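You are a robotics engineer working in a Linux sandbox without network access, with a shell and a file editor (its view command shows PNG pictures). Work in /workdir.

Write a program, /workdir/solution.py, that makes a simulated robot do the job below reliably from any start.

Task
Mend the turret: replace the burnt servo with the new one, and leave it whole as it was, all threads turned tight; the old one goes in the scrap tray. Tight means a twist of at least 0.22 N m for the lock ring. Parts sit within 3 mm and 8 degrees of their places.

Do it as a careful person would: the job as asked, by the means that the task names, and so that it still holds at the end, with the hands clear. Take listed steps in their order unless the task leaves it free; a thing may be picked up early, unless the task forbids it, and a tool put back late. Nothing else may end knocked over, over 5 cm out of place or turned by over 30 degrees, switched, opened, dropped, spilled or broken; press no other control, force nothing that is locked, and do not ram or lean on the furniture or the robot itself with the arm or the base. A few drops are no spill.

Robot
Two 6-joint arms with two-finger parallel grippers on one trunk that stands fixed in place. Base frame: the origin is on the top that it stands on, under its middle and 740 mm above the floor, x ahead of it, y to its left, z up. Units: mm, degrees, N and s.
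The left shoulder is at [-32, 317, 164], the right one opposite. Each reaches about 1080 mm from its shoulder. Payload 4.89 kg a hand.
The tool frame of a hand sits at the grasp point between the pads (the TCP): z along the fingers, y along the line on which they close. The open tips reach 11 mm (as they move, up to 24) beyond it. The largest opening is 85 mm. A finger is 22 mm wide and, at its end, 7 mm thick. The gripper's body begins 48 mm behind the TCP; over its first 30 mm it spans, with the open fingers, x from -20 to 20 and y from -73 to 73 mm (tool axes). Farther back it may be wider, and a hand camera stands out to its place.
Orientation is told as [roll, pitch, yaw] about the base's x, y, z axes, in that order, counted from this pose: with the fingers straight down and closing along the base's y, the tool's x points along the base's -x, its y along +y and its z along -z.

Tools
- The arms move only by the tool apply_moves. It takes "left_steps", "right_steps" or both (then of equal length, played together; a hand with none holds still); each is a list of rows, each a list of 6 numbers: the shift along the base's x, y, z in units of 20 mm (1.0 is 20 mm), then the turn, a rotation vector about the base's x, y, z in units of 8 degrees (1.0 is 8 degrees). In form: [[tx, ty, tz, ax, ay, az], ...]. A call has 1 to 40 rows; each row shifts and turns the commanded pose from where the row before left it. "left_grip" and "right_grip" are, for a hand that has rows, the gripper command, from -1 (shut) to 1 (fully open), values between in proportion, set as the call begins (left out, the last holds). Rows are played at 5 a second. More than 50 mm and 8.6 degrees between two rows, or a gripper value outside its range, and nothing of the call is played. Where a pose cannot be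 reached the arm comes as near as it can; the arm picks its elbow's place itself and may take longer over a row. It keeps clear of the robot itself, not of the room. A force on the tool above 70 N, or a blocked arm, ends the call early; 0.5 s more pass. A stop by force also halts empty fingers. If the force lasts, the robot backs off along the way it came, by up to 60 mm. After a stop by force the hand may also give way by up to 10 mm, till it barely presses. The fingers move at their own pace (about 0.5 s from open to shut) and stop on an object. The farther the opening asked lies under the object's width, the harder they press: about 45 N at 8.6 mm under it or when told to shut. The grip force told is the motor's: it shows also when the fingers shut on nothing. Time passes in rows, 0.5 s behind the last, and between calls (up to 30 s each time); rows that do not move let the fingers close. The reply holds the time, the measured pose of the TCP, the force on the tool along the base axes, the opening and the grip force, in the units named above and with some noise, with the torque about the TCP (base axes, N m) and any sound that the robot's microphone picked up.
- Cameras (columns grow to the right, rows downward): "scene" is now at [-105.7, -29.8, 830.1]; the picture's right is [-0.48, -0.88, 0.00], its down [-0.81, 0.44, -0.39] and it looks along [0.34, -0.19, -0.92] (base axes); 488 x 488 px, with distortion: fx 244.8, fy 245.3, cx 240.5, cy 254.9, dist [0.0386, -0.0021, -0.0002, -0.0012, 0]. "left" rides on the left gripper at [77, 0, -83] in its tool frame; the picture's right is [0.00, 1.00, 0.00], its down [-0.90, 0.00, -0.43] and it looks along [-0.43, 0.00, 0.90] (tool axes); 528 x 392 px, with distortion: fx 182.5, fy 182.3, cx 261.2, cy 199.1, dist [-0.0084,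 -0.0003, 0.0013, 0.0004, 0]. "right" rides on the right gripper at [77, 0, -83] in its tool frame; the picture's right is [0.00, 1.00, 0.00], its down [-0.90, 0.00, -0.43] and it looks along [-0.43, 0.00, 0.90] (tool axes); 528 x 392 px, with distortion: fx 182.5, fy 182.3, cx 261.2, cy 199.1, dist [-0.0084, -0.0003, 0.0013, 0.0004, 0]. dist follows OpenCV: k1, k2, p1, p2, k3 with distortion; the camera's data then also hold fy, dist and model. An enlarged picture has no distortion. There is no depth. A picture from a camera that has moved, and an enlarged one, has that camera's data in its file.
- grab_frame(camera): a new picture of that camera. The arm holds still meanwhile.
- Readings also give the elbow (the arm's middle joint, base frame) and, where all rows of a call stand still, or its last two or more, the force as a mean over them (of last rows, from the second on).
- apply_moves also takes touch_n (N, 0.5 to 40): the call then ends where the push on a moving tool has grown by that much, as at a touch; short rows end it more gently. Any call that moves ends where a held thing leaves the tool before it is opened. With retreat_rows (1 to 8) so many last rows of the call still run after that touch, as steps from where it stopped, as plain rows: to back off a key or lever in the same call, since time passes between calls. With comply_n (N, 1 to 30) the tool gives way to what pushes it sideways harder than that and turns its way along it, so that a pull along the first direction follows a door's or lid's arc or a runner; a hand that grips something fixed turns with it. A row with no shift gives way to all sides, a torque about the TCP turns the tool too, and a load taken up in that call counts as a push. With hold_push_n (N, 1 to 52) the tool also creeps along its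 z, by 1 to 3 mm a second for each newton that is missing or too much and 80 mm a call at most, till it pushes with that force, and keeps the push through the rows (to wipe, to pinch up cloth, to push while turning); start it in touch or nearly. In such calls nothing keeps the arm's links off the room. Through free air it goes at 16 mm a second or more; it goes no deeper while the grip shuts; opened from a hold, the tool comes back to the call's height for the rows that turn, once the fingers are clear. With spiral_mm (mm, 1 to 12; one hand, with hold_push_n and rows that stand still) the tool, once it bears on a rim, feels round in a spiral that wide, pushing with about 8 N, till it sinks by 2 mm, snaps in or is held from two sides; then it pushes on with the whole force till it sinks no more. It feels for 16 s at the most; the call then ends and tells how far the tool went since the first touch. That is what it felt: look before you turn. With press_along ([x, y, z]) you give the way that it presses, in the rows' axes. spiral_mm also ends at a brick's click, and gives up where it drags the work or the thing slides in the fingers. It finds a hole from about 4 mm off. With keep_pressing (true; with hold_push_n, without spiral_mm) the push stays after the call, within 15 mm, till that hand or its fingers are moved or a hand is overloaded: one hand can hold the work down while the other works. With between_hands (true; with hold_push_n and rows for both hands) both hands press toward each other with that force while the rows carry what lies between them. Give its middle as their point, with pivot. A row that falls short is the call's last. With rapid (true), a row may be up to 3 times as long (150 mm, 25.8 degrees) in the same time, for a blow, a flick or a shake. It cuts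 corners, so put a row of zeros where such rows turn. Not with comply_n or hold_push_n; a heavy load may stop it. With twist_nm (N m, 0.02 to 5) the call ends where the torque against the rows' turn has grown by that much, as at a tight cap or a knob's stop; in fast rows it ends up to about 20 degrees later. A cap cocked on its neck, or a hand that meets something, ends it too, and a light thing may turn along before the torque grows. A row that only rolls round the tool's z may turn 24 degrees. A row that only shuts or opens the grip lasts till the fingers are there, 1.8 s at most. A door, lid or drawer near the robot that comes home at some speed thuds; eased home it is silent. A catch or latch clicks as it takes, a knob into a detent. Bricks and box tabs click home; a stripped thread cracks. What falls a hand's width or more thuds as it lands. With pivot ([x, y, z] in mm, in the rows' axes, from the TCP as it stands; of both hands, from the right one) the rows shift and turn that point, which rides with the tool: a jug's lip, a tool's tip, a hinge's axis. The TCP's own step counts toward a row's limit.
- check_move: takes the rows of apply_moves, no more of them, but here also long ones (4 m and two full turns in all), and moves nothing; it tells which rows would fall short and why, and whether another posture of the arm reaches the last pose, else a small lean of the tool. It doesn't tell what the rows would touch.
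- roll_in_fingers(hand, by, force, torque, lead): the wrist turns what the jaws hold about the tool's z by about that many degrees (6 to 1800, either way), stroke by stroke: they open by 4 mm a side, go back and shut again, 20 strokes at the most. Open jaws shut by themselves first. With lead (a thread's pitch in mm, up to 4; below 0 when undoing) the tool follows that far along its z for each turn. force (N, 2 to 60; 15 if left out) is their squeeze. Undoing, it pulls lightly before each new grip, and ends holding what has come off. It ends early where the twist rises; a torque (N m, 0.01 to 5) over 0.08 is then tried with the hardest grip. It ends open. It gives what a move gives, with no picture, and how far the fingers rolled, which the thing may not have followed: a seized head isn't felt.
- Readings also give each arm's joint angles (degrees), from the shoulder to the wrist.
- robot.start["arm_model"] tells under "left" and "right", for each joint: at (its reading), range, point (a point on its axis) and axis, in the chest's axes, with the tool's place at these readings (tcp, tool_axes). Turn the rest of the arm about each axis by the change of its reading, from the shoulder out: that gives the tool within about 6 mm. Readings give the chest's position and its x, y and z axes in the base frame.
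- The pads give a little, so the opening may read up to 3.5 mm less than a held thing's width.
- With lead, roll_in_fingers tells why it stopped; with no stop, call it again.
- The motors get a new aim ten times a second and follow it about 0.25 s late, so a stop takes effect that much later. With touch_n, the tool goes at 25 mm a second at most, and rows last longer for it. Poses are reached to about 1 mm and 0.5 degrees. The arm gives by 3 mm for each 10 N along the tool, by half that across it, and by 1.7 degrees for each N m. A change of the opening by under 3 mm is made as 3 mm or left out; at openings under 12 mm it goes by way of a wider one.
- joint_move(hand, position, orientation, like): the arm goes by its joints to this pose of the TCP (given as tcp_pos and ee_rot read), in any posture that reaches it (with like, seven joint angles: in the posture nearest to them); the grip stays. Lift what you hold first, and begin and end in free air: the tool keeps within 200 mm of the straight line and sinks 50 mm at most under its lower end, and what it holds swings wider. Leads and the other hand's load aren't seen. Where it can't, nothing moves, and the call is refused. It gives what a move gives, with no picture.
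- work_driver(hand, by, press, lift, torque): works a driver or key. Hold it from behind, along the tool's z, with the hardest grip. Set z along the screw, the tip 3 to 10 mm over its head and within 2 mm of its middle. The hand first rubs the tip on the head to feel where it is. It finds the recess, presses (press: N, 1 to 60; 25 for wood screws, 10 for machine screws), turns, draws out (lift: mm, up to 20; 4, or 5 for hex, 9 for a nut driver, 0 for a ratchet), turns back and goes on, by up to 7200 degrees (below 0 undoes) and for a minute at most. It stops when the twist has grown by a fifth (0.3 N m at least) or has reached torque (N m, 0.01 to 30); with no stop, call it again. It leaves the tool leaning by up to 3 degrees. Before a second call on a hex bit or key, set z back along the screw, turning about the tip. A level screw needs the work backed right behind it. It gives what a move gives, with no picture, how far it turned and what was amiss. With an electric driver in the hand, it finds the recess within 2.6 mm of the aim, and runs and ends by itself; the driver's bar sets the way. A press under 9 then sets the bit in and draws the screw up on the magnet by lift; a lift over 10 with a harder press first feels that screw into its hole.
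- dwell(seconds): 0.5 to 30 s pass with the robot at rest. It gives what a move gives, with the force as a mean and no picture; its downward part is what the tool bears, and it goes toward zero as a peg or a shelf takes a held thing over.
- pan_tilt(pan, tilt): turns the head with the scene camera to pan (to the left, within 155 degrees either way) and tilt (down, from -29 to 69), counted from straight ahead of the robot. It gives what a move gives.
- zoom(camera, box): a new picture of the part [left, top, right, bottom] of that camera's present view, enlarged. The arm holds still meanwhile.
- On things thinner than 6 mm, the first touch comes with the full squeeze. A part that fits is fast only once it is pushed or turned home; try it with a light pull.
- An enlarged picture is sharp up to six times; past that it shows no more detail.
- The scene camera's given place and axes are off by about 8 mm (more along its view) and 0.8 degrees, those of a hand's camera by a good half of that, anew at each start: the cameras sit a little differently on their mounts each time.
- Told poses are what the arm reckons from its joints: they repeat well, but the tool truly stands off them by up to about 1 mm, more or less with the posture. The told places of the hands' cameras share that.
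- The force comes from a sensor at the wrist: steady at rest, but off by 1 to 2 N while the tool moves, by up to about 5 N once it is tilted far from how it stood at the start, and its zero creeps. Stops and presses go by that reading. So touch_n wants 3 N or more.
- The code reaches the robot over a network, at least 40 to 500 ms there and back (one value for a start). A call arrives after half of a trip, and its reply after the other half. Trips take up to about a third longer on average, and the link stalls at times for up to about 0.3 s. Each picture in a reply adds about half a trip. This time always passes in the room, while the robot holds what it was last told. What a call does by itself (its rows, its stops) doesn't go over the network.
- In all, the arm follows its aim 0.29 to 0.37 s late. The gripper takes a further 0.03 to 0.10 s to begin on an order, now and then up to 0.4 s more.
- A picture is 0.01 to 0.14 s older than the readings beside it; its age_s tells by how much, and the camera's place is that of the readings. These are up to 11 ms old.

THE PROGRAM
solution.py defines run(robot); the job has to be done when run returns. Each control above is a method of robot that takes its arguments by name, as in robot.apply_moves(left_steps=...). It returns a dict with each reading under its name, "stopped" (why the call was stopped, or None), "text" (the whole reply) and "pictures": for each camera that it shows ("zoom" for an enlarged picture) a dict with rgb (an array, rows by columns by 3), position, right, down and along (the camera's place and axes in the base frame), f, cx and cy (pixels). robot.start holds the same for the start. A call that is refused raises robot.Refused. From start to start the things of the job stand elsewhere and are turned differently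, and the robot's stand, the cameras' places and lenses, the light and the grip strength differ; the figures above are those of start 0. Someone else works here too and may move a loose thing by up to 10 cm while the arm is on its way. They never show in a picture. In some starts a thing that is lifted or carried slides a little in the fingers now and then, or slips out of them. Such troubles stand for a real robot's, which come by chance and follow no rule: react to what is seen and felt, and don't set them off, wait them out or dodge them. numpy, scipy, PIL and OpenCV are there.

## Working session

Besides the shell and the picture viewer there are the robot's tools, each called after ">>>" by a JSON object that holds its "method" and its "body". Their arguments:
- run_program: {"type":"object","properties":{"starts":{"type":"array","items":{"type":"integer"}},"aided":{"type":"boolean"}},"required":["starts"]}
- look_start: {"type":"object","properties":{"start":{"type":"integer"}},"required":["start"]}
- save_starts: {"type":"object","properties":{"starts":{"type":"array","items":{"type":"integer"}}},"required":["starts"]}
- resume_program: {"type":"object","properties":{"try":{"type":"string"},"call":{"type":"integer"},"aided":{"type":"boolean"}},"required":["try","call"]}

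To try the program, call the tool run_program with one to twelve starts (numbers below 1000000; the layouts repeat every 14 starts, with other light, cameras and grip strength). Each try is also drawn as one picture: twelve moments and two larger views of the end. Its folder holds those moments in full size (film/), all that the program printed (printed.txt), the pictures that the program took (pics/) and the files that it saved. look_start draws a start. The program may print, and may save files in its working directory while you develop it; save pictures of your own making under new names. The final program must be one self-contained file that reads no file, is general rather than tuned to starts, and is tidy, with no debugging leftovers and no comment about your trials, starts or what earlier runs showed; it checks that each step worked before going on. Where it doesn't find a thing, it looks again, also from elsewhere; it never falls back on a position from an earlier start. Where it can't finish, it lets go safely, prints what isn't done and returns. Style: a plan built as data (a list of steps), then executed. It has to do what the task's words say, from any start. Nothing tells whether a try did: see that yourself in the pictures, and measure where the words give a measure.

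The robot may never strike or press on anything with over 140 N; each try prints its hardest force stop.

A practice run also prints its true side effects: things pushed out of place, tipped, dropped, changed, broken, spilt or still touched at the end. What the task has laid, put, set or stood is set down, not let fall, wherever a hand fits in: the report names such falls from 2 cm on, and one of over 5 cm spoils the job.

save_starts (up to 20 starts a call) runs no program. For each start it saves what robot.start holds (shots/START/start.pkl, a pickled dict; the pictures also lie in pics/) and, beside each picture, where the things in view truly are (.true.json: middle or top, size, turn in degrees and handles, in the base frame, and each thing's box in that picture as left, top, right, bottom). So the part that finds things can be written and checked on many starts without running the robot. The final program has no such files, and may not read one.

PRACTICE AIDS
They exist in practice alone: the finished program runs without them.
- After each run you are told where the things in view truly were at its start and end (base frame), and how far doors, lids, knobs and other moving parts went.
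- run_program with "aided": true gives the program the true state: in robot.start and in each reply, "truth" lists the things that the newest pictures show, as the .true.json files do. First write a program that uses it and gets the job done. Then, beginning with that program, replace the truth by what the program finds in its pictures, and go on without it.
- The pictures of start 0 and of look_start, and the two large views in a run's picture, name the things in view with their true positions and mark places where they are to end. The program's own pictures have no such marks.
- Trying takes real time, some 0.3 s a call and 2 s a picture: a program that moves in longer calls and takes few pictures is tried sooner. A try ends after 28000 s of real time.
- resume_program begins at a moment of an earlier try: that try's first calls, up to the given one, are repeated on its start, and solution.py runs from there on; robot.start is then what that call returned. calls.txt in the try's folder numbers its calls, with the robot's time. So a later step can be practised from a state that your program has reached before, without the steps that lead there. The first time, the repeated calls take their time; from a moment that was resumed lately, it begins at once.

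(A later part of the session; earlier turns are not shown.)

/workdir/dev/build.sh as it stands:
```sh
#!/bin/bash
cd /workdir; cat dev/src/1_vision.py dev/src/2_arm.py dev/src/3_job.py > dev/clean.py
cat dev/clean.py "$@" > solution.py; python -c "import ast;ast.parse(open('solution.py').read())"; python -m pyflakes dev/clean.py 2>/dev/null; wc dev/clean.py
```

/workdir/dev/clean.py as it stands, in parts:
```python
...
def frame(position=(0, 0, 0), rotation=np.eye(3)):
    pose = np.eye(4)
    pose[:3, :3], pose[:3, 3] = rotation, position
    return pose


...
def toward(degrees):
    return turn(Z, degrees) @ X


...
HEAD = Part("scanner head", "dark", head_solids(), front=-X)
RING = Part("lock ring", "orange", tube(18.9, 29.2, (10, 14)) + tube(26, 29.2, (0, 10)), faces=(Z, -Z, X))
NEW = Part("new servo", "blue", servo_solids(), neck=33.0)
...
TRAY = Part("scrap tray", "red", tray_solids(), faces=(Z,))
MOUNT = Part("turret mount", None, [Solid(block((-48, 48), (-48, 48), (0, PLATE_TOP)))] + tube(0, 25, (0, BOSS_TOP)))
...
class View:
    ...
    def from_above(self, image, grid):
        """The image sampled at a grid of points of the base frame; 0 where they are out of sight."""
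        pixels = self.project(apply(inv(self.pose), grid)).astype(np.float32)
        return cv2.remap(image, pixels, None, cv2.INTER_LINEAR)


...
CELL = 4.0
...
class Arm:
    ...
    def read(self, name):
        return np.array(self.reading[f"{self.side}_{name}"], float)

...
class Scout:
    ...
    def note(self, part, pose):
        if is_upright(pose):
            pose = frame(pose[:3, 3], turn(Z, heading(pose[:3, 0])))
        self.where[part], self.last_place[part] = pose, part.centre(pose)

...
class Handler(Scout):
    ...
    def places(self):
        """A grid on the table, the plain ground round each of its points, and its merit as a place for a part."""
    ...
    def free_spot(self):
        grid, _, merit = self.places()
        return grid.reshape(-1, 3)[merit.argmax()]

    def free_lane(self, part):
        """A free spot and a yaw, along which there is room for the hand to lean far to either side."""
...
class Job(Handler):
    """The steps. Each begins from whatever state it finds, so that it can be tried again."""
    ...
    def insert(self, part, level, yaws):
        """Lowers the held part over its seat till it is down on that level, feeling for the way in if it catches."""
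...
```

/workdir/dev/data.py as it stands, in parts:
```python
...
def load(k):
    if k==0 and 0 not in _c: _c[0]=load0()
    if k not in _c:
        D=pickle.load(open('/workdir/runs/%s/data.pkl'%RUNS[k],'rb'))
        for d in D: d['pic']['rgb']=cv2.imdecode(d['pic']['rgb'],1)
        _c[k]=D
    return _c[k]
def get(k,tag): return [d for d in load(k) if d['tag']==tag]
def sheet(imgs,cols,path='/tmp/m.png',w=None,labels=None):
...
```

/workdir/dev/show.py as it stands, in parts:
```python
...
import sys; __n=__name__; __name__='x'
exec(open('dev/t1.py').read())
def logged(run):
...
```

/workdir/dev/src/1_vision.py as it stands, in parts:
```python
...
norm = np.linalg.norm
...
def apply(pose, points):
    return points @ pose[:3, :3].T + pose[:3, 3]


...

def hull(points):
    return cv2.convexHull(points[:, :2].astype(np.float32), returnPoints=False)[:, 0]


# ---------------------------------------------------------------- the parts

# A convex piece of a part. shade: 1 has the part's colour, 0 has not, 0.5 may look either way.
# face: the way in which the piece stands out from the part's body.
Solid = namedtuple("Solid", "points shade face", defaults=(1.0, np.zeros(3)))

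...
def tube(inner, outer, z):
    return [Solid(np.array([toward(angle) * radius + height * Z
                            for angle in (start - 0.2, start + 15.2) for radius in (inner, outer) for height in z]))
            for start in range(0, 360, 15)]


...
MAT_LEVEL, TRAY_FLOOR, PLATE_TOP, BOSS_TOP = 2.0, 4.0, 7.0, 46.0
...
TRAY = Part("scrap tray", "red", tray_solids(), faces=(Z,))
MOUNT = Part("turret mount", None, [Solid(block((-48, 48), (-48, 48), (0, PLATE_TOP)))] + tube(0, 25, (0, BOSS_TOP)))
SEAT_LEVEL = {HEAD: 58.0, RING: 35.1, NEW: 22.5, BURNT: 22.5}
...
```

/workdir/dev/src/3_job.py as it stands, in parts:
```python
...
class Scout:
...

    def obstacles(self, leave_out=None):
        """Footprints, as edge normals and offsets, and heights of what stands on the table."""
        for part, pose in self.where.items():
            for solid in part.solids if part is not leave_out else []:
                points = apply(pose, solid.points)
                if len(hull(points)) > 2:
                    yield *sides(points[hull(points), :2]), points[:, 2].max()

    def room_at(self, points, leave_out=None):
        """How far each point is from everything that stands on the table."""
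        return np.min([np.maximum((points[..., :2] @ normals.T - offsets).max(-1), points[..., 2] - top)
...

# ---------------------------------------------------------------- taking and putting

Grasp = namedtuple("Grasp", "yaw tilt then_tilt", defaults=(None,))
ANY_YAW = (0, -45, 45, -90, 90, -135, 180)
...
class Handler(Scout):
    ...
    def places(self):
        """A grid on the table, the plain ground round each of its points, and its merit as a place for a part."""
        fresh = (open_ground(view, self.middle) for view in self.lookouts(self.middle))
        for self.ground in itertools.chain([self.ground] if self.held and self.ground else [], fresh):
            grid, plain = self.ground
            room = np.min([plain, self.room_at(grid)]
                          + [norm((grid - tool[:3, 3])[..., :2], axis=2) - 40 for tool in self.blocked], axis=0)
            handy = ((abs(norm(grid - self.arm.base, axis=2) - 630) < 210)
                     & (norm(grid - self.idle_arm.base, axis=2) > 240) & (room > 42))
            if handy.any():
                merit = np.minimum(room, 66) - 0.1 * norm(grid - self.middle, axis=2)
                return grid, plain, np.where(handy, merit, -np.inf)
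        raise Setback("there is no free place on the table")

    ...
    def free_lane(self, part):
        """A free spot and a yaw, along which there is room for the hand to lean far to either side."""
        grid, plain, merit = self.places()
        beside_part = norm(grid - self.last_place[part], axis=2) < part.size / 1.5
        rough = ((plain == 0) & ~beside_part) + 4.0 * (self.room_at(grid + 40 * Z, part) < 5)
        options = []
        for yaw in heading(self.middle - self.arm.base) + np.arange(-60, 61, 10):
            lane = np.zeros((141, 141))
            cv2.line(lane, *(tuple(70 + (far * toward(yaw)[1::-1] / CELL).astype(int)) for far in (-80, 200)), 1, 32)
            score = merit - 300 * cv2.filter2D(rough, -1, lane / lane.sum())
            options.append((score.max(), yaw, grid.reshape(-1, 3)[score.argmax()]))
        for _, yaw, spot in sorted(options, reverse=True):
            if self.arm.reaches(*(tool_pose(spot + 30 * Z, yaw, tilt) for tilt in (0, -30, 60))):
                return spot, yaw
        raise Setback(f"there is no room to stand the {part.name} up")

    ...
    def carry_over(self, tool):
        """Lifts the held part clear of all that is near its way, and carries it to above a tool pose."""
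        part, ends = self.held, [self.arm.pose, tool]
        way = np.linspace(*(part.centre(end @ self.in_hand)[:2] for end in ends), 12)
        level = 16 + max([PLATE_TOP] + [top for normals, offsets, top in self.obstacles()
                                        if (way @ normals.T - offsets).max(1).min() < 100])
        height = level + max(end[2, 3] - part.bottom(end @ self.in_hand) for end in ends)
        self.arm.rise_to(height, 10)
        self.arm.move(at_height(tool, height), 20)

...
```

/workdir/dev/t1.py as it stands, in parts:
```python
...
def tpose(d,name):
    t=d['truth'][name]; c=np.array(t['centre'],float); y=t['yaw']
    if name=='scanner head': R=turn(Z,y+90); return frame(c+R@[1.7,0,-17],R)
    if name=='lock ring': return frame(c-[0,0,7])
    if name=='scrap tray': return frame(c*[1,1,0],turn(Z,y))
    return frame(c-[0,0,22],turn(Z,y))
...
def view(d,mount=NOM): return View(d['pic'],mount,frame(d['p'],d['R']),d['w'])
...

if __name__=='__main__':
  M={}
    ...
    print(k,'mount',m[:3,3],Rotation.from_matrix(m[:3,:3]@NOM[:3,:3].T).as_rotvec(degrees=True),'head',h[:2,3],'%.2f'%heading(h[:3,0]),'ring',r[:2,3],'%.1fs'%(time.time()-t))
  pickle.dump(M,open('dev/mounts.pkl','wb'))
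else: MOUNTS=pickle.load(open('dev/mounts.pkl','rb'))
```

>>> {"method": "run_program", "body": {"starts": [8,1], "aided": true}}

```text
start 8: the program ran to its end; ended at 466 s after 256 calls; force stops 0; side effects: none; picture: runs/021_start8/film.png
truly, at the start (base frame, mm): new servo middle [158.0, -300.0, 24.0], turned 176.0 degrees; scanner head middle [233.0, -313.0, 75.0], turned -90.0 degrees; lock ring middle [235.0, -305.0, 42.0], turned -90.0 degrees; scrap tray top [220.0, -126.0, 4.0], turned -65.0 degrees; leaflet middle [548.0, -389.0, 133.0], turned -89.0 degrees; red-topped wall middle [372.0, 104.0, 23.0], turned -90.0 degrees; red-topped wall middle [326.0, 104.0, 23.0], turned -90.0 degrees; leaflet middle [537.0, 330.0, 133.0], turned -90.0 degrees; green-topped wall middle [280.0, 104.0, 23.0], turned -90.0 degrees
truly, at the end (base frame, mm): new servo middle [235.0, -305.0, 44.0], turned -90.0 degrees; scanner head middle [233.0, -313.0, 75.0], turned -90.0 degrees; lock ring middle [235.0, -305.0, 43.0], turned 97.0 degrees; burnt servo middle [222.0, -129.0, 26.0], turned -155.0 degrees; scrap tray top [220.0, -126.0, 4.0], turned -65.0 degrees; red scrap tray middle [220.0, -126.0, 13.0], turned -65.0 degrees; green-topped wall middle [280.0, 104.0, 23.0], turned -90.0 degrees; red-topped wall middle [234.0, 104.0, 23.0], turned -90.0 degrees; red-topped wall middle [326.0, 104.0, 23.0], turned -90.0 degrees; red-topped wall middle [188.0, 104.0, 23.0], turned -90.0 degrees; red-topped wall middle [372.0, 104.0, 23.0], turned -90.0 degrees; leaflet middle [548.0, -389.0, 133.0], turned -89.0 degrees
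 inhand #29 q[0.75, 0.76, 0.77] [-0.6  0.1 28.4] err [ 0.1  0.8 -0.7] tyaw -90.0 ttilt 2
  254   inserted gap -0.8 [ 0.2 -0.2  0.7] [235.0, -305.0, 44.0]
  261  SEATED #31 q[0.78, 0.79, 0.77] [-0.  -0.1  0.2] err [0.4 0.2 0.7] tyaw -90.0 ttilt 0
  261 == screw the lock ring on tight
  270   sight #32 q[0.9] lock ring [ 115.6 -184.1    7.1] yaw -1 up [0. 0. 1.] err [0.6 0.9 0.1] tyaw -125.0 ttilt 0
screw the lock ring on tight: the lock ring is no longer between the fingers
  280   sight #35 q[0.93] lock ring [  77.9 -230.3    5.4] yaw 1 up [0. 0. 1.] err [-1.1  0.7 -1.6] tyaw -126.0 ttilt 0
  288   sight #37 q[0.71] lock ring [  79.5 -230.7    7.3] yaw 1 up [0. 0. 1.] err [0.5 0.3 0.3] tyaw -126.0 ttilt 0
  297   sight #38 q[0.92] lock ring [  79.1 -230.2    7.1] yaw -1 up [0. 0. 1.] err [0.1 0.8 0.1] tyaw -126.0 ttilt 0
  308  PICK #39 q[0.92, 0.93] lock ring [210.   0.] w 58.5 err [ 0.2  0.4 -0.4] tyaw -127.0 ttilt 0
  318   inhand #40 q[0.88, 0.88, 0.89] [-0.1  0.1 14.5] err [-0.3 -0.1 -0.6] tyaw 98.0 ttilt 0
  330   inserted gap -0.1 [-0.4 -0.6  0.8] [235.0, -305.0, 50.0]
  337   stroke False wrist -138.6 z 62.8 pull -4.7 twist 0.06 F [-0.2  0.7  4.8] [235.0, -305.0, 48.0]
  357   stroke False wrist -140.0 z 60.9 pull -5.5 twist 0.04 F [-0.9  0.1  5.6] [235.0, -305.0, 46.0]
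  377   stroke False wrist -140.0 z 59.3 pull -7.3 twist 0.07 F [-0.4  4.7  7.1] [235.0, -305.0, 44.0]
  396   stroke True wrist -92.8 z 57.4 pull 0.0 twist -0.24 F [-0.5  0.2  0.2] [235.0, -305.0, 43.0]
0.25 0.26 0.31 0.27 0.30 0.77 
  419  SEATED #42 q[0.84, 0.84, 0.84] [-0.4  0.2  0.2] err [0.  0.5 0.3] tyaw 97.0 ttilt 0
  419 == put the head back on
  424   sight #43 q[0.73] scanner head [363.1 -85.1  15.7] yaw 0 up [0. 0. 1.] err [ 0.4 -0.1 -1.3] tyaw -90.0 ttilt 0
  434  PICK #44 q[0.87, 0.96] scanner head [360.1   0. ] w 48.0 err [ 0.2  0.4 -0.2] tyaw -90.0 ttilt 1
  441   inhand #45 q[0.94, 0.94, 0.06] [ 0.4  0.2 12.9] err [0.3 0.8 0.3] tyaw -90.0 ttilt 1
  452   inserted gap -0.2 [-0.9 -0.5  1.2] [233.0, -313.0, 75.0]
  458  SEATED #47 q[0.85, 0.85, 0.19] [-0.  -0.3 -0.1] err [ 0.7  0.2 -0.1] tyaw -90.0 ttilt 0
  458 == see that the burnt servo still lies in the tray
  462   sight #48 q[0.99] scrap tray [ 220.8 -125.9   10.5] yaw 115 up [0. 0. 1.] err [ 0.8  0.1 -2.5] tyaw -65.0 ttilt 0
  462   sight #49 q[0.91] burnt servo [ 223.  -128.4   23.6] yaw -155 up [0. 0. 1.] err [ 1.   0.6 -2.4] tyaw -155.0 ttilt 0
  462 == draw the hand back
The turret is mended.
real 542   466

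start 1: the program ran to its end; ended at 489 s after 236 calls; force stops 0; side effects: none; picture: runs/021_start1/film.png
truly, at the start (base frame, mm): new servo middle [432.0, -308.0, 24.0], turned -164.0 degrees; scanner head middle [283.0, -313.0, 75.0], turned -90.0 degrees; lock ring middle [285.0, -305.0, 42.0], turned -90.0 degrees; burnt servo middle [285.0, -305.0, 44.0], turned -90.0 degrees; scrap tray top [248.0, -101.0, 4.0], turned -97.0 degrees; red-topped wall middle [422.0, 104.0, 23.0], turned -90.0 degrees; red-topped wall middle [376.0, 104.0, 23.0], turned -90.0 degrees; green-topped wall middle [330.0, 104.0, 23.0], turned -90.0 degrees; leaflet middle [594.0, -343.0, 133.0], turned -84.0 degrees; red-topped wall middle [284.0, 104.0, 23.0], turned -90.0 degrees; red scrap tray middle [248.0, -101.0, 13.0], turned -97.0 degrees; red-topped wall middle [238.0, 104.0, 23.0], turned -90.0 degrees; leaflet middle [587.0, 330.0, 133.0], turned -90.0 degrees
truly, at the end (base frame, mm): new servo middle [285.0, -305.0, 44.0], turned -90.0 degrees; scanner head middle [284.0, -313.0, 75.0], turned -90.0 degrees; lock ring middle [285.0, -305.0, 43.0], turned -115.0 degrees; burnt servo middle [250.0, -107.0, 26.0], turned -7.0 degrees; scrap tray top [248.0, -101.0, 4.0], turned -97.0 degrees; red scrap tray middle [248.0, -101.0, 13.0], turned -97.0 degrees; red-topped wall middle [284.0, 104.0, 23.0], turned -90.0 degrees; green-topped wall middle [330.0, 104.0, 23.0], turned -90.0 degrees; red-topped wall middle [238.0, 104.0, 23.0], turned -90.0 degrees; red-topped wall middle [376.0, 104.0, 23.0], turned -90.0 degrees; red-topped wall middle [422.0, 104.0, 23.0], turned -90.0 degrees; leaflet middle [594.0, -343.0, 133.0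], turned -84.0 degrees
p [0. 0. 1.] err [-0.8 -0.7 -1.2] tyaw -97.0 ttilt 0
  248   sight #26 q[0.92] burnt servo [ 250.7 -107.5   25.2] yaw -7 up [0. 0. 1.] err [ 0.7 -0.5 -0.8] tyaw -7.0 ttilt 0
  248 == put the new servo in
  253   sight #27 q[1.0] new servo [ 432.5 -307.9   22.9] yaw -165 up [0. 0. 1.] err [ 0.5  0.1 -1.1] tyaw -164.0 ttilt 0
  264  PICK #28 q[0.93, 0.87] new servo [15.2  0. ] w 15.9 err [ 0.4  0.1 -0.2] tyaw -164.0 ttilt 0
  271   inhand #29 q[0.92, 0.91, 0.91] [ 0.4  0.  27.4] err [ 0.2 -0.2  0.4] tyaw -90.0 ttilt 0
  285   inserted gap -0.3 [-0.2 -0.5  1.1] [285.0, -305.0, 44.0]
  292  SEATED #31 q[0.91, 0.91, 0.92] [ 0.2  0.3 -0.2] err [ 0.7 -0.2  0.3] tyaw -90.0 ttilt 0
  292 == screw the lock ring on tight
  298   sight #32 q[0.9] lock ring [546.9  13.2   7.7] yaw -0 up [0. 0. 1.] err [ 0.9 -0.8  0.7] tyaw -134.0 ttilt 0
  311  PICK #33 q[0.87, 0.92] lock ring [60.  0.] w 57.3 err [ 0.1 -0.3 -0.2] tyaw -135.0 ttilt 0
  320   inhand #34 q[0.94, 0.93, 0.93] [ 0.4 -0.1 14.9] err [ 0.1 -0.4 -1. ] tyaw -115.0 ttilt 1
  334   inserted gap -0.5 [ 0.2 -0.3  0.4] [285.0, -305.0, 50.0]
  342   stroke False wrist -138.3 z 62.4 pull -4.9 twist 0.04 F [-0.2  0.8  5.2] [285.0, -305.0, 48.0]
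  366   stroke False wrist -139.9 z 60.9 pull -3.9 twist 0.05 F [-0.2  0.6  4.2] [285.0, -305.0, 46.0]
  387   stroke False wrist -140.0 z 58.8 pull -4.2 twist 0.04 F [-1.4  0.8  4. ] [285.0, -305.0, 44.0]
  408   stroke True wrist -90.2 z 57.2 pull 0.0 twist -0.27 F [-0.6  0.3 -0.2] [285.0, -305.0, 43.0]
0.27 0.28 0.30 0.29 0.68 
  434  SEATED #36 q[0.85, 0.86, 0.86] [-0.5 -0.1  0.9] err [-0.  -0.5  1. ] tyaw -115.0 ttilt 0
  434 == put the head back on
  440   sight #37 q[0.74] scanner head [414.2 -85.1  16.9] yaw 0 up [0. 0. 1.] err [ 0.5 -0.1 -0.1] tyaw -90.0 ttilt 0
  452  PICK #38 q[0.89, 0.99] scanner head [360.2   0. ] w 48.0 err [ 0.4 -0.2 -0. ] tyaw -90.0 ttilt 1
  459   inhand #39 q[0.98, 0.98, 0.98] [ 0.3  0.  13. ] err [ 0.4  0.2 -0.4] tyaw -90.0 ttilt 1
  471   inserted gap 0.1 [-0.2 -0.2  1.3] [284.0, -313.0, 75.0]
  479  SEATED #41 q[0.76, 0.76, 0.77] [ 0.4 -0.3  0.5] err [ 0.2 -0.6  0.5] tyaw -90.0 ttilt 0
  479 == see that the burnt servo still lies in the tray
  484   sight #42 q[1.0] scrap tray [ 248.8 -101.8   11.6] yaw 83 up [0. 0. 1.] err [ 0.8 -0.8 -1.4] tyaw -97.0 ttilt 0
  484   sight #43 q[0.98] burnt servo [ 250.9 -107.3   24.1] yaw -7 up [0. 0. 1.] err [ 0.9 -0.3 -1.9] tyaw -7.0 ttilt 0
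  484 == draw the hand back
The turret is mended.
real 575   489
```

```bash
cd /workdir; head -42 runs/021_start8/printed.txt | cut -c1-170; echo; head -36 runs/021_start1/printed.txt | cut -c1-170
```

```text
    0 == swing the idle arm out of the way
    0 == find the turret
   16   sight #2 q[0.74] scanner head [ 238.7 -314.6   75. ] yaw -1 up [0. 0. 1.] err [ 4.  -1.6  0. ] tyaw -90.0 ttilt 0
   19   sight #4 q[0.85] scanner head [ 238.  -315.5   73.9] yaw -0 up [0. 0. 1.] err [ 3.3 -2.5 -1.1] tyaw -90.0 ttilt 0
   37 == find the new servo
   37   sight #10 q[0.77] new servo [ 158.1 -299.    23. ] yaw 176 up [0. 0. 1.] err [ 0.1  1.  -1. ] tyaw 176.0 ttilt 0
   44   sight #12 q[0.6, 0.74] new servo [ 157.7 -300.    22.3] yaw 177 up [-0.   0.1  1. ] err [-0.3  0.  -1.7] tyaw 176.0 ttilt 0
   44 == find the scrap tray
   44   sight #14 q[0.96] scrap tray [ 221.7 -127.5   12.7] yaw 115 up [0. 0. 1.] err [ 1.7 -1.5 -0.3] tyaw -65.0 ttilt 0
   51   sight #16 q[0.97] scrap tray [ 222.  -127.4   12.5] yaw 115 up [0. 0. 1.] err [ 2.  -1.4 -0.5] tyaw -65.0 ttilt 0
   54   sight #18 q[0.89] scrap tray [ 222.2 -128.1   13.2] yaw 115 up [0. 0. 1.] err [ 2.2 -2.1  0.2] tyaw -65.0 ttilt 0
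   54 == take the head off
   56   spot [363.4 -84.7   0. ]
   60   sight #20 q[0.73] scanner head [ 235.7 -312.5   74. ] yaw -0 up [0. 0. 1.] err [ 1.   0.6 -1. ] tyaw -90.0 ttilt 0
   69  PICK #21 q[0.81, 0.88] scanner head [359.9   0. ] w 48.0 err [-0.2  0.5 -0.3] tyaw -90.0 ttilt 0
   86   sight #22 q[0.87] scanner head [363.4 -85.   16.2] yaw 0 up [0. 0. 1.] err [ 0.7  0.  -0.8] tyaw -90.0 ttilt 0
   86 == unscrew the lock ring
   91   spot [ 115.4 -184.7    0. ]
  116   stroke False wrist 140.3 z 59.1 pull 6.1 twist -0.03 F [ 0.1 -0.3 -6. ] [235.0, -305.0, 44.0]
  136   stroke False wrist 139.9 z 60.9 pull 5.8 twist -0.05 F [ 1.6 -1.6 -6.1] [235.0, -305.0, 46.0]
  156   stroke False wrist 140.2 z 63.5 pull 6.2 twist -0.02 F [-0.1  0.1 -5.7] [235.0, -305.0, 48.0]
  176   stroke False wrist 140.1 z 67.4 pull 0.4 twist 0.00 F [-0.3 -0.7 -0.3] [235.0, -305.0, 52.0]
  193   sight #24 q[0.95] lock ring [ 115.2 -184.6    7. ] yaw -0 up [0. 0. 1.] err [ 0.2  0.4 -0. ] tyaw -125.0 ttilt 0
  193 == put the burnt servo in the scrap tray
  204  PICK #24 q[0.95] burnt servo [269.9   0. ] w 15.9 err [0.5 0.3 0.5] tyaw -90.0 ttilt 0
  209   sight #25 q[0.78] scrap tray [ 222.  -124.4   11.1] yaw 115 up [0. 0. 1.] err [ 2.   1.6 -1.9] tyaw -65.0 ttilt 0
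  219   sight #26 q[0.89] burnt servo [ 221.9 -128.2   24.9] yaw -155 up [0. 0. 1.] err [-0.1  0.8 -1.1] tyaw -155.0 ttilt 0
  219 == put the new servo in
  226   sight #27 q[0.99] new servo [ 158.1 -299.2   22.2] yaw 176 up [0. 0. 1.] err [ 0.1  0.8 -1.8] tyaw 176.0 ttilt 0
  236  PICK #28 q[0.91, 0.88] new servo [-3.3  0. ] w 15.9 err [ 0.   0.6 -0. ] tyaw 176.0 ttilt 2
  242   inhand #29 q[0.75, 0.76, 0.77] [-0.6  0.1 28.4] err [ 0.1  0.8 -0.7] tyaw -90.0 ttilt 2
  254   inserted gap -0.8 [ 0.2 -0.2  0.7] [235.0, -305.0, 44.0]
  261  SEATED #31 q[0.78, 0.79, 0.77] [-0.  -0.1  0.2] err [0.4 0.2 0.7] tyaw -90.0 ttilt 0
  261 == screw the lock ring on tight
  270   sight #32 q[0.9] lock ring [ 115.6 -184.1    7.1] yaw -1 up [0. 0. 1.] err [0.6 0.9 0.1] tyaw -125.0 ttilt 0
screw the lock ring on tight: the lock ring is no longer between the fingers
  280   sight #35 q[0.93] lock ring [  77.9 -230.3    5.4] yaw 1 up [0. 0. 1.] err [-1.1  0.7 -1.6] tyaw -126.0 ttilt 0
  288   sight #37 q[0.71] lock ring [  79.5 -230.7    7.3] yaw 1 up [0. 0. 1.] err [0.5 0.3 0.3] tyaw -126.0 ttilt 0
  297   sight #38 q[0.92] lock ring [  79.1 -230.2    7.1] yaw -1 up [0. 0. 1.] err [0.1 0.8 0.1] tyaw -126.0 ttilt 0
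  308  PICK #39 q[0.92, 0.93] lock ring [210.   0.] w 58.5 err [ 0.2  0.4 -0.4] tyaw -127.0 ttilt 0
  318   inhand #40 q[0.88, 0.88, 0.89] [-0.1  0.1 14.5] err [-0.3 -0.1 -0.6] tyaw 98.0 ttilt 0
  330   inserted gap -0.1 [-0.4 -0.6  0.8] [235.0, -305.0, 50.0]

    0 == swing the idle arm out of the way
    0 == find the turret
   16   sight #2 q[0.72] scanner head [ 286.1 -316.6   75. ] yaw -1 up [0. 0. 1.] err [ 1.4 -3.5 -0. ] tyaw -90.0 ttilt 0
   20   sight #4 q[0.94] scanner head [ 286.4 -317.3   73.4] yaw -1 up [0. 0. 1.] err [ 1.7 -4.3 -1.6] tyaw -90.0 ttilt 0
   40 == find the new servo
   40   sight #10 q[0.73] new servo [ 434.5 -309.2   23.3] yaw -167 up [0. 0. 1.] err [ 2.5 -1.2 -0.7] tyaw -164.0 ttilt 0
   49   sight #12 q[0.79] new servo [ 433.9 -309.    22.8] yaw -165 up [0. 0. 1.] err [ 1.9 -1.  -1.2] tyaw -164.0 ttilt 0
   49 == find the scrap tray
   49   sight #14 q[0.94] scrap tray [ 250.3 -103.6   13.3] yaw 83 up [0. 0. 1.] err [ 2.3 -2.6  0.3] tyaw -97.0 ttilt 0
   54   sight #16 q[0.94] scrap tray [ 250.7 -104.2   13.1] yaw 83 up [0. 0. 1.] err [ 2.7 -3.2  0.1] tyaw -97.0 ttilt 0
   58   sight #18 q[0.73] scrap tray [ 250.2 -107.6   13.4] yaw 83 up [0. 0. 1.] err [ 2.2 -6.6  0.4] tyaw -97.0 ttilt 0
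   58 == take the head off
   62   spot [413.5 -85.5   0. ]
   66   sight #20 q[0.75] scanner head [ 285.1 -313.3   74.3] yaw -0 up [0. 0. 1.] err [ 0.4 -0.3 -0.7] tyaw -90.0 ttilt 0
   78  PICK #21 q[0.8, 0.89] scanner head [359.8   0. ] w 48.0 err [-0.8 -0.5  0.8] tyaw -90.0 ttilt 0
   96   sight #22 q[0.88] scanner head [414.6 -85.1  16.9] yaw 0 up [0. 0. 1.] err [ 0.9 -0.1 -0.1] tyaw -90.0 ttilt 0
   96 == unscrew the lock ring
  102   spot [545.5  14.5   0. ]
  130   stroke False wrist 140.5 z 60.6 pull 6.2 twist -0.02 F [ 0.  -0.2 -6.1] [285.0, -305.0, 44.0]
  152   stroke False wrist 139.7 z 61.0 pull 6.0 twist -0.02 F [ 0.4 -0.4 -5.9] [285.0, -305.0, 46.0]
  174   stroke False wrist 140.6 z 64.0 pull 5.7 twist -0.04 F [ 1.   2.9 -5.5] [285.0, -305.0, 48.0]
  196   stroke False wrist 139.5 z 67.2 pull 0.4 twist -0.01 F [-0.1 -0.2 -0.1] [286.0, -304.0, 52.0]
  217   sight #24 q[0.95] lock ring [546.8  13.6   7.7] yaw 0 up [0. 0. 1.] err [ 0.8 -0.4  0.7] tyaw -134.0 ttilt 0
  217 == put the burnt servo in the scrap tray
  230  PICK #24 q[0.95] burnt servo [269.8   0. ] w 15.9 err [ 0.3 -0.5  0.5] tyaw -90.0 ttilt 0
  236   sight #25 q[0.8] scrap tray [ 247.2 -101.7   11.8] yaw 83 up [0. 0. 1.] err [-0.8 -0.7 -1.2] tyaw -97.0 ttilt 0
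  248   sight #26 q[0.92] burnt servo [ 250.7 -107.5   25.2] yaw -7 up [0. 0. 1.] err [ 0.7 -0.5 -0.8] tyaw -7.0 ttilt 0
  248 == put the new servo in
  253   sight #27 q[1.0] new servo [ 432.5 -307.9   22.9] yaw -165 up [0. 0. 1.] err [ 0.5  0.1 -1.1] tyaw -164.0 ttilt 0
  264  PICK #28 q[0.93, 0.87] new servo [15.2  0. ] w 15.9 err [ 0.4  0.1 -0.2] tyaw -164.0 ttilt 0
  271   inhand #29 q[0.92, 0.91, 0.91] [ 0.4  0.  27.4] err [ 0.2 -0.2  0.4] tyaw -90.0 ttilt 0
  285   inserted gap -0.3 [-0.2 -0.5  1.1] [285.0, -305.0, 44.0]
  292  SEATED #31 q[0.91, 0.91, 0.92] [ 0.2  0.3 -0.2] err [ 0.7 -0.2  0.3] tyaw -90.0 ttilt 0
  292 == screw the lock ring on tight
  298   sight #32 q[0.9] lock ring [546.9  13.2   7.7] yaw -0 up [0. 0. 1.] err [ 0.9 -0.8  0.7] tyaw -134.0 ttilt 0
  311  PICK #33 q[0.87, 0.92] lock ring [60.  0.] w 57.3 err [ 0.1 -0.3 -0.2] tyaw -135.0 ttilt 0
```

View /workdir/runs/021_start1/film.png

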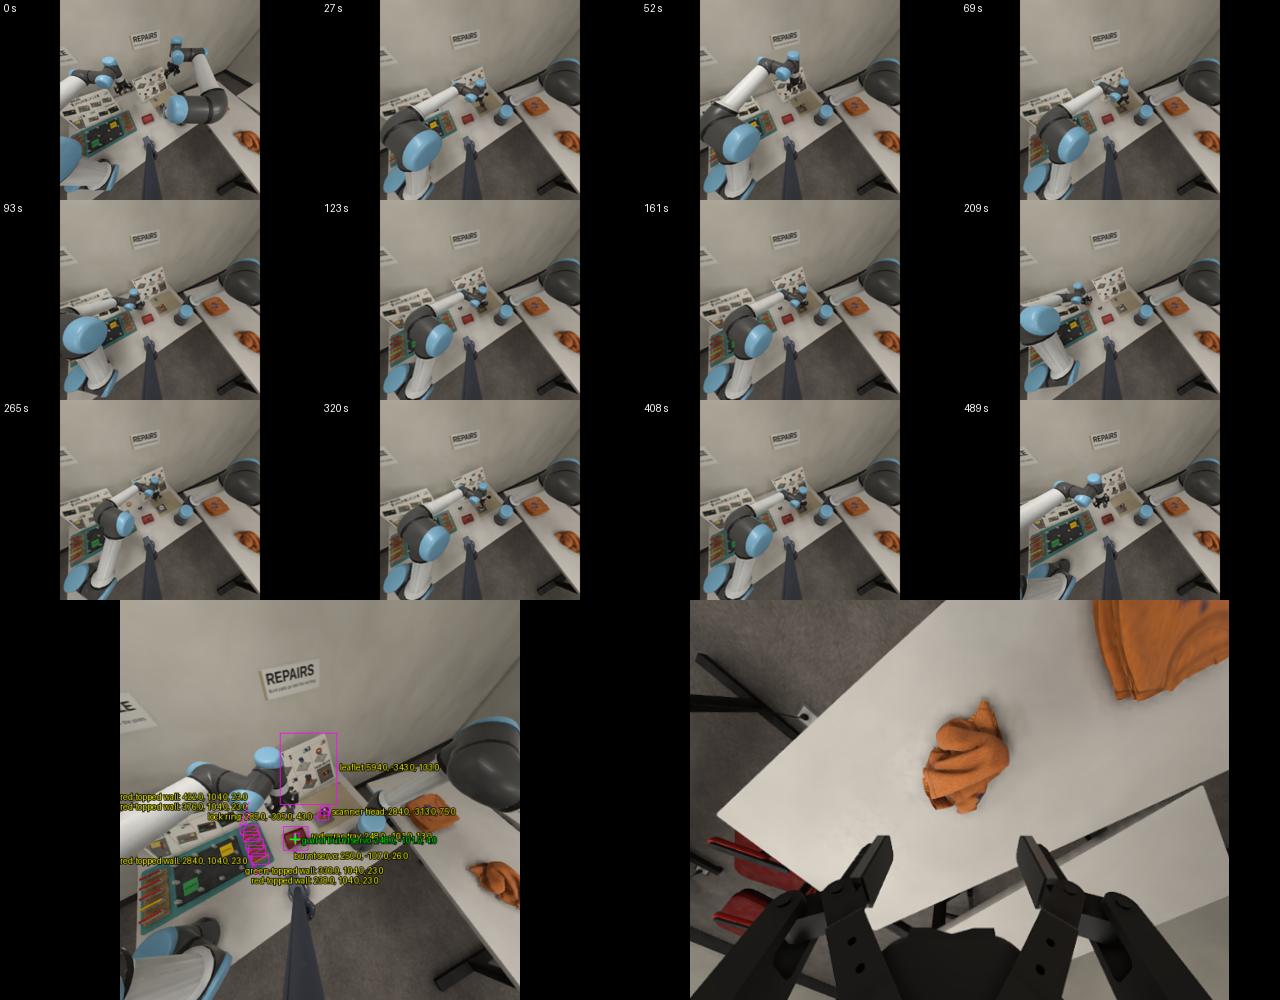

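```bash
cd /workdir; cat > dev/t6.py <<'E'
import sys; sys.path.insert(0,'dev')
from data import *
exec(open('dev/clean.py').read())
np.set_printoptions(precision=0,suppress=True)
MOUNTS=pickle.load(open('dev/mounts.pkl','rb'))
src=open('dev/t1.py').read(); exec(src[src.index('PART='):src.index("if __name__")])
ims=[]
for k in range(1,10):
    class R: start=pickle.load(open('shots/%d/start.pkl'%k,'rb'))
    j=Job(R); d=get(k,'survey')[0]; v=view(d,MOUNTS[k]); j.middle=np.array(d['truth']['lock ring']['centre'])*[1,1,0]
    for p in (HEAD,RING,NEW,TRAY): j.note(p,tpose(d,p.name))
    j.note(MOUNT,frame(j.middle)); j.lookouts=lambda a:iter([v]); j.arm.reaches=lambda *a:True
    grid,plain,merit=j.places(); top=v.from_above(v.rgb,grid).copy(); top[plain==0]//=2; top[merit>-1e3,2]=0
    px=lambda p:tuple(int(round(x)) for x in ((p-grid[0,0])/CELL)[1::-1])
    out=[]
    for p in (HEAD,RING):
        s=j.free_spot(); j.note(p,frame(s)); cv2.circle(top,px(s),7,(255,0,0) if p is RING else (0,0,255),1); out.append(s)
    s,yaw=j.free_lane(HEAD); cv2.line(top,px(s-110*toward(yaw)),px(s+220*toward(yaw)),(0,200,0)); cv2.circle(top,px(s),2,(0,200,0),-1)
    print(k,out,s,yaw)
    ims.append(np.ascontiguousarray(top[::-1,::-1][10:170]))
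sheet(ims,3,w=480)
E
python dev/t6.py
```

```text
1 [array([413., -85.,   0.]), array([ 425., -165.,    0.])] [477. -17.   0.] -122.76351285499945
2 [array([ 415., -125.,    0.]), array([151., -29.,   0.])] [375. -41.   0.] -36.43703361426533
3 [array([ 415., -125.,    0.]), array([375., -37.,   0.])] [ 479. -133.    0.] -16.424155808009786
4 [array([363., -85.,   0.]), array([ 375., -165.,    0.])] [431. -17.   0.] -116.42209808529351
5 [array([ 415., -125.,    0.]), array([307., -41.,   0.])] [ 327. -145.    0.] -76.42209808529351
6 [array([363., -85.,   0.]), array([ 375., -165.,    0.])] [291. -53.   0.] -26.429565614838523
7 [array([ 415., -125.,    0.]), array([375., -37.,   0.])] [ 479. -137.    0.] -16.429565614838523
8 [array([363., -85.,   0.]), array([ 375., -165.,    0.])] [427. -81.   0.] -106.43883502660219
9 [array([ 415., -125.,    0.]), array([375., -37.,   0.])] [ 355. -185.    0.] -86.42956561483852
```

View /tmp/m.png

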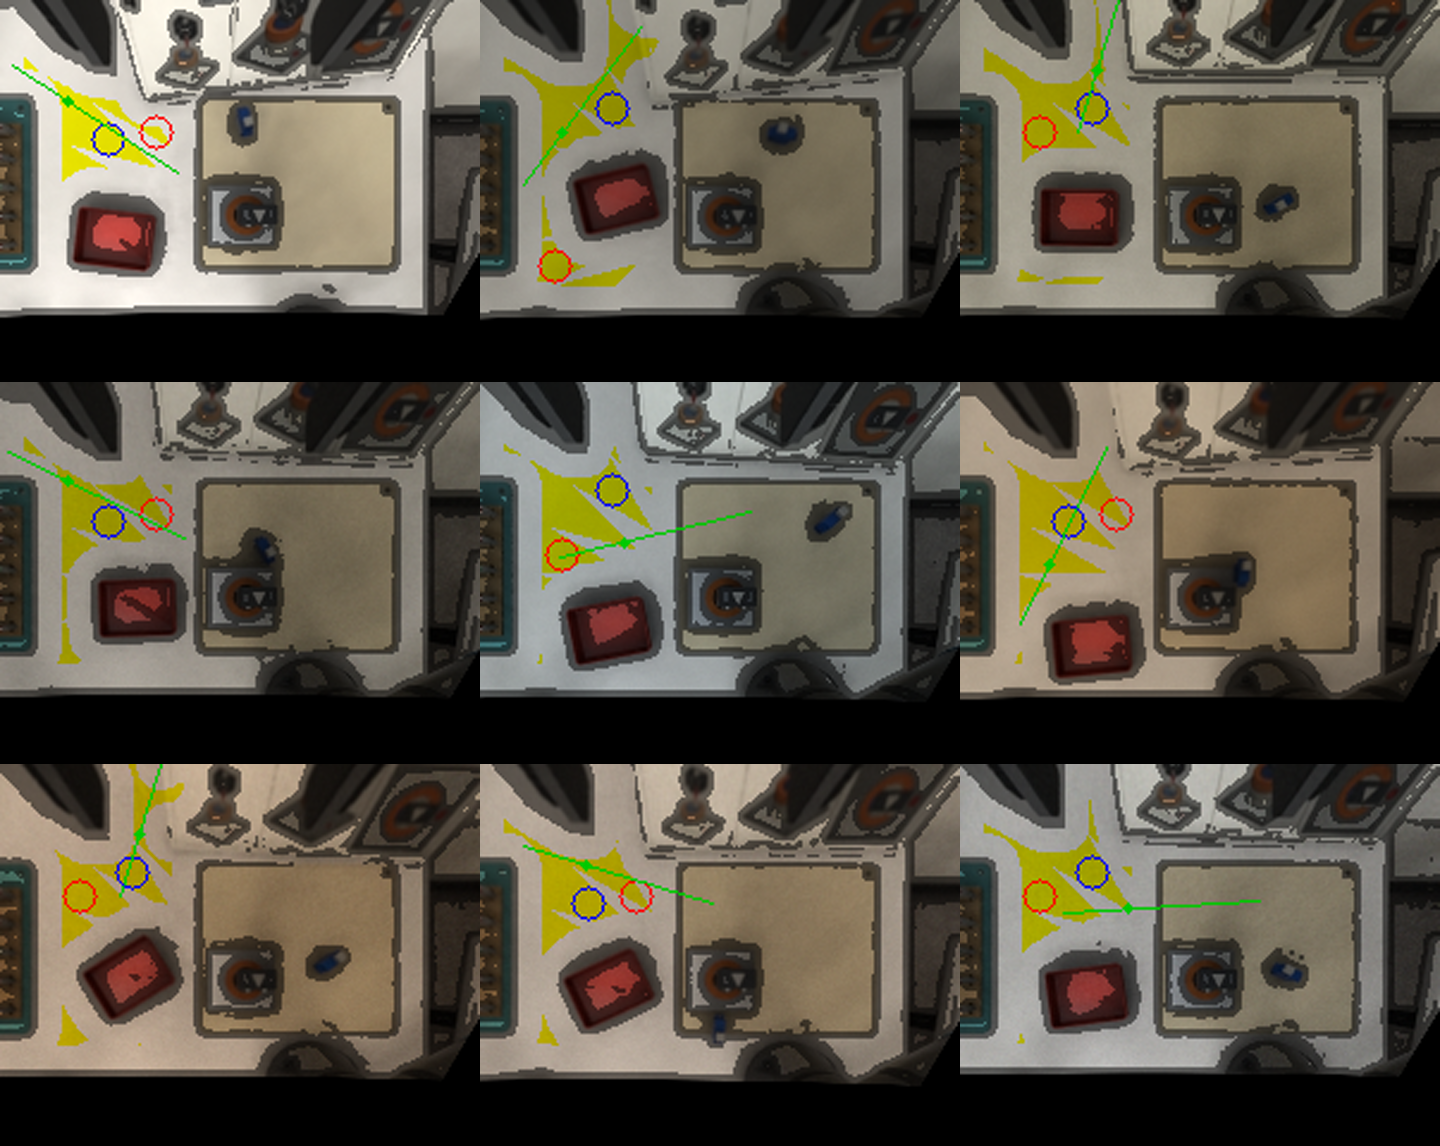

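```bash
cd /workdir; python - <<'E'
p='/workdir/dev/src/1_vision.py'; s=open(p).read()
s=s.replace('''def hull(points):
    return cv2.convexHull(points[:, :2].astype(np.float32), returnPoints=False)[:, 0]
''','''def hull(points):
    return cv2.convexHull(points[:, :2].astype(np.float32), returnPoints=False)[:, 0]


def gap_to(corners, points):
    """Seen from above, about how far the points are outside the convex body with these corners."""
    ways = np.array([toward(angle)[:2] for angle in range(0, 360, 15)]).T
    return (points[..., :2] @ ways - (corners[:, :2] @ ways).max(0)).max(-1)
''')
s=s.replace("(0, PLATE_TOP)))] + tube(0, 25, (0, BOSS_TOP)))","(0, PLATE_TOP)))] + tube(20, 25, (0, BOSS_TOP)))")
open(p,'w').write(s)
p='/workdir/dev/src/3_job.py'; s=open(p).read()
a=s.index("    def obstacles("); b=s.index("\n\n# ---------------------------------------------------------------- taking")
s=s[:a]+'''    def obstacles(self, leave_out=None):
        """The corners of each convex piece of what stands on the table."""
        return [apply(pose, solid.points) for part, pose in self.where.items() if part is not leave_out
                for solid in part.solids]

    def room_at(self, points, leave_out=None):
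        """How far each point is from everything that stands on the table."""
        return np.min([np.maximum(gap_to(corners, points), points[..., 2] - corners[:, 2].max())
                       for corners in self.obstacles(leave_out)], axis=0)
'''+s[b:]
s=s.replace('''        level = 16 + max([PLATE_TOP] + [top for normals, offsets, top in self.obstacles()
                                        if (way @ normals.T - offsets).max(1).min() < 100])
''','''        level = 16 + max([PLATE_TOP] + [corners[:, 2].max() for corners in self.obstacles()
                                        if gap_to(corners, way).min() < 100])
''')
s=s.replace('''            handy = ((abs(norm(grid - self.arm.base, axis=2) - 630) < 210)
                     & (norm(grid - self.idle_arm.base, axis=2) > 240) & (room > 42))
            if handy.any():
                merit = np.minimum(room, 66) - 0.1 * norm(grid - self.middle, axis=2)
                return grid, plain, np.where(handy, merit, -np.inf)
''','''            away, reach, from_idle_arm = (norm(grid - point, axis=2)
                                          for point in (self.middle, self.arm.base, self.idle_arm.base))
            handy = (room > 40) & (away < 320) & (reach < 850) & (from_idle_arm > 270)
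            if handy.any():
                return grid, plain, np.where(handy, np.minimum(room, 60) - 0.12 * away, -np.inf)
''')
s=s.replace("np.arange(-60, 61, 10)","np.arange(-24, 25, 6)")
open(p,'w').write(s)
E
dev/build.sh dev/debug.py; sed -i 's/s,yaw=j.free_lane(HEAD)/j.where.pop(RING); j.last_place[HEAD]=j.middle+[60,60,0]; j.where.pop(HEAD); j.note(RING,frame(j.middle+35*Z)); s,yaw=j.free_lane(HEAD)/' dev/t6.py; time python dev/t6.py
```

```text
 1248  7062 59959 dev/clean.py
1 [array([ 373., -169.,    0.]), array([385., -85.,   0.])] [ 393. -169.    0.] -84.76351285499945
2 [array([ 367., -305.,    0.]), array([ 147., -161.,    0.])] [ 407. -113.    0.] -100.43703361426533
3 [array([ 363., -301.,    0.]), array([ 367., -169.,    0.])] [ 363. -301.    0.] -94.42415580800979
4 [array([ 351., -169.,    0.]), array([347., -85.,   0.])] [ 359. -105.    0.] -76.42209808529351
5 [array([ 367., -305.,    0.]), array([ 323., -173.,    0.])] [ 339. -173.    0.] -82.42209808529351
6 [array([ 363., -301.,    0.]), array([ 291., -169.,    0.])] [ 299. -105.    0.] -70.42956561483852
7 [array([ 367., -305.,    0.]), array([ 383., -169.,    0.])] [ 363. -301.    0.] -88.42956561483852
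8 [array([ 363., -305.,    0.]), array([ 363., -173.,    0.])] [ 363. -301.    0.] -94.43883502660219
9 [array([ 363., -305.,    0.]), array([ 347., -173.,    0.])] [ 363. -301.    0.] -94.42956561483852
real	0m37.467s
user	0m36.823s
sys	0m0.796s
```

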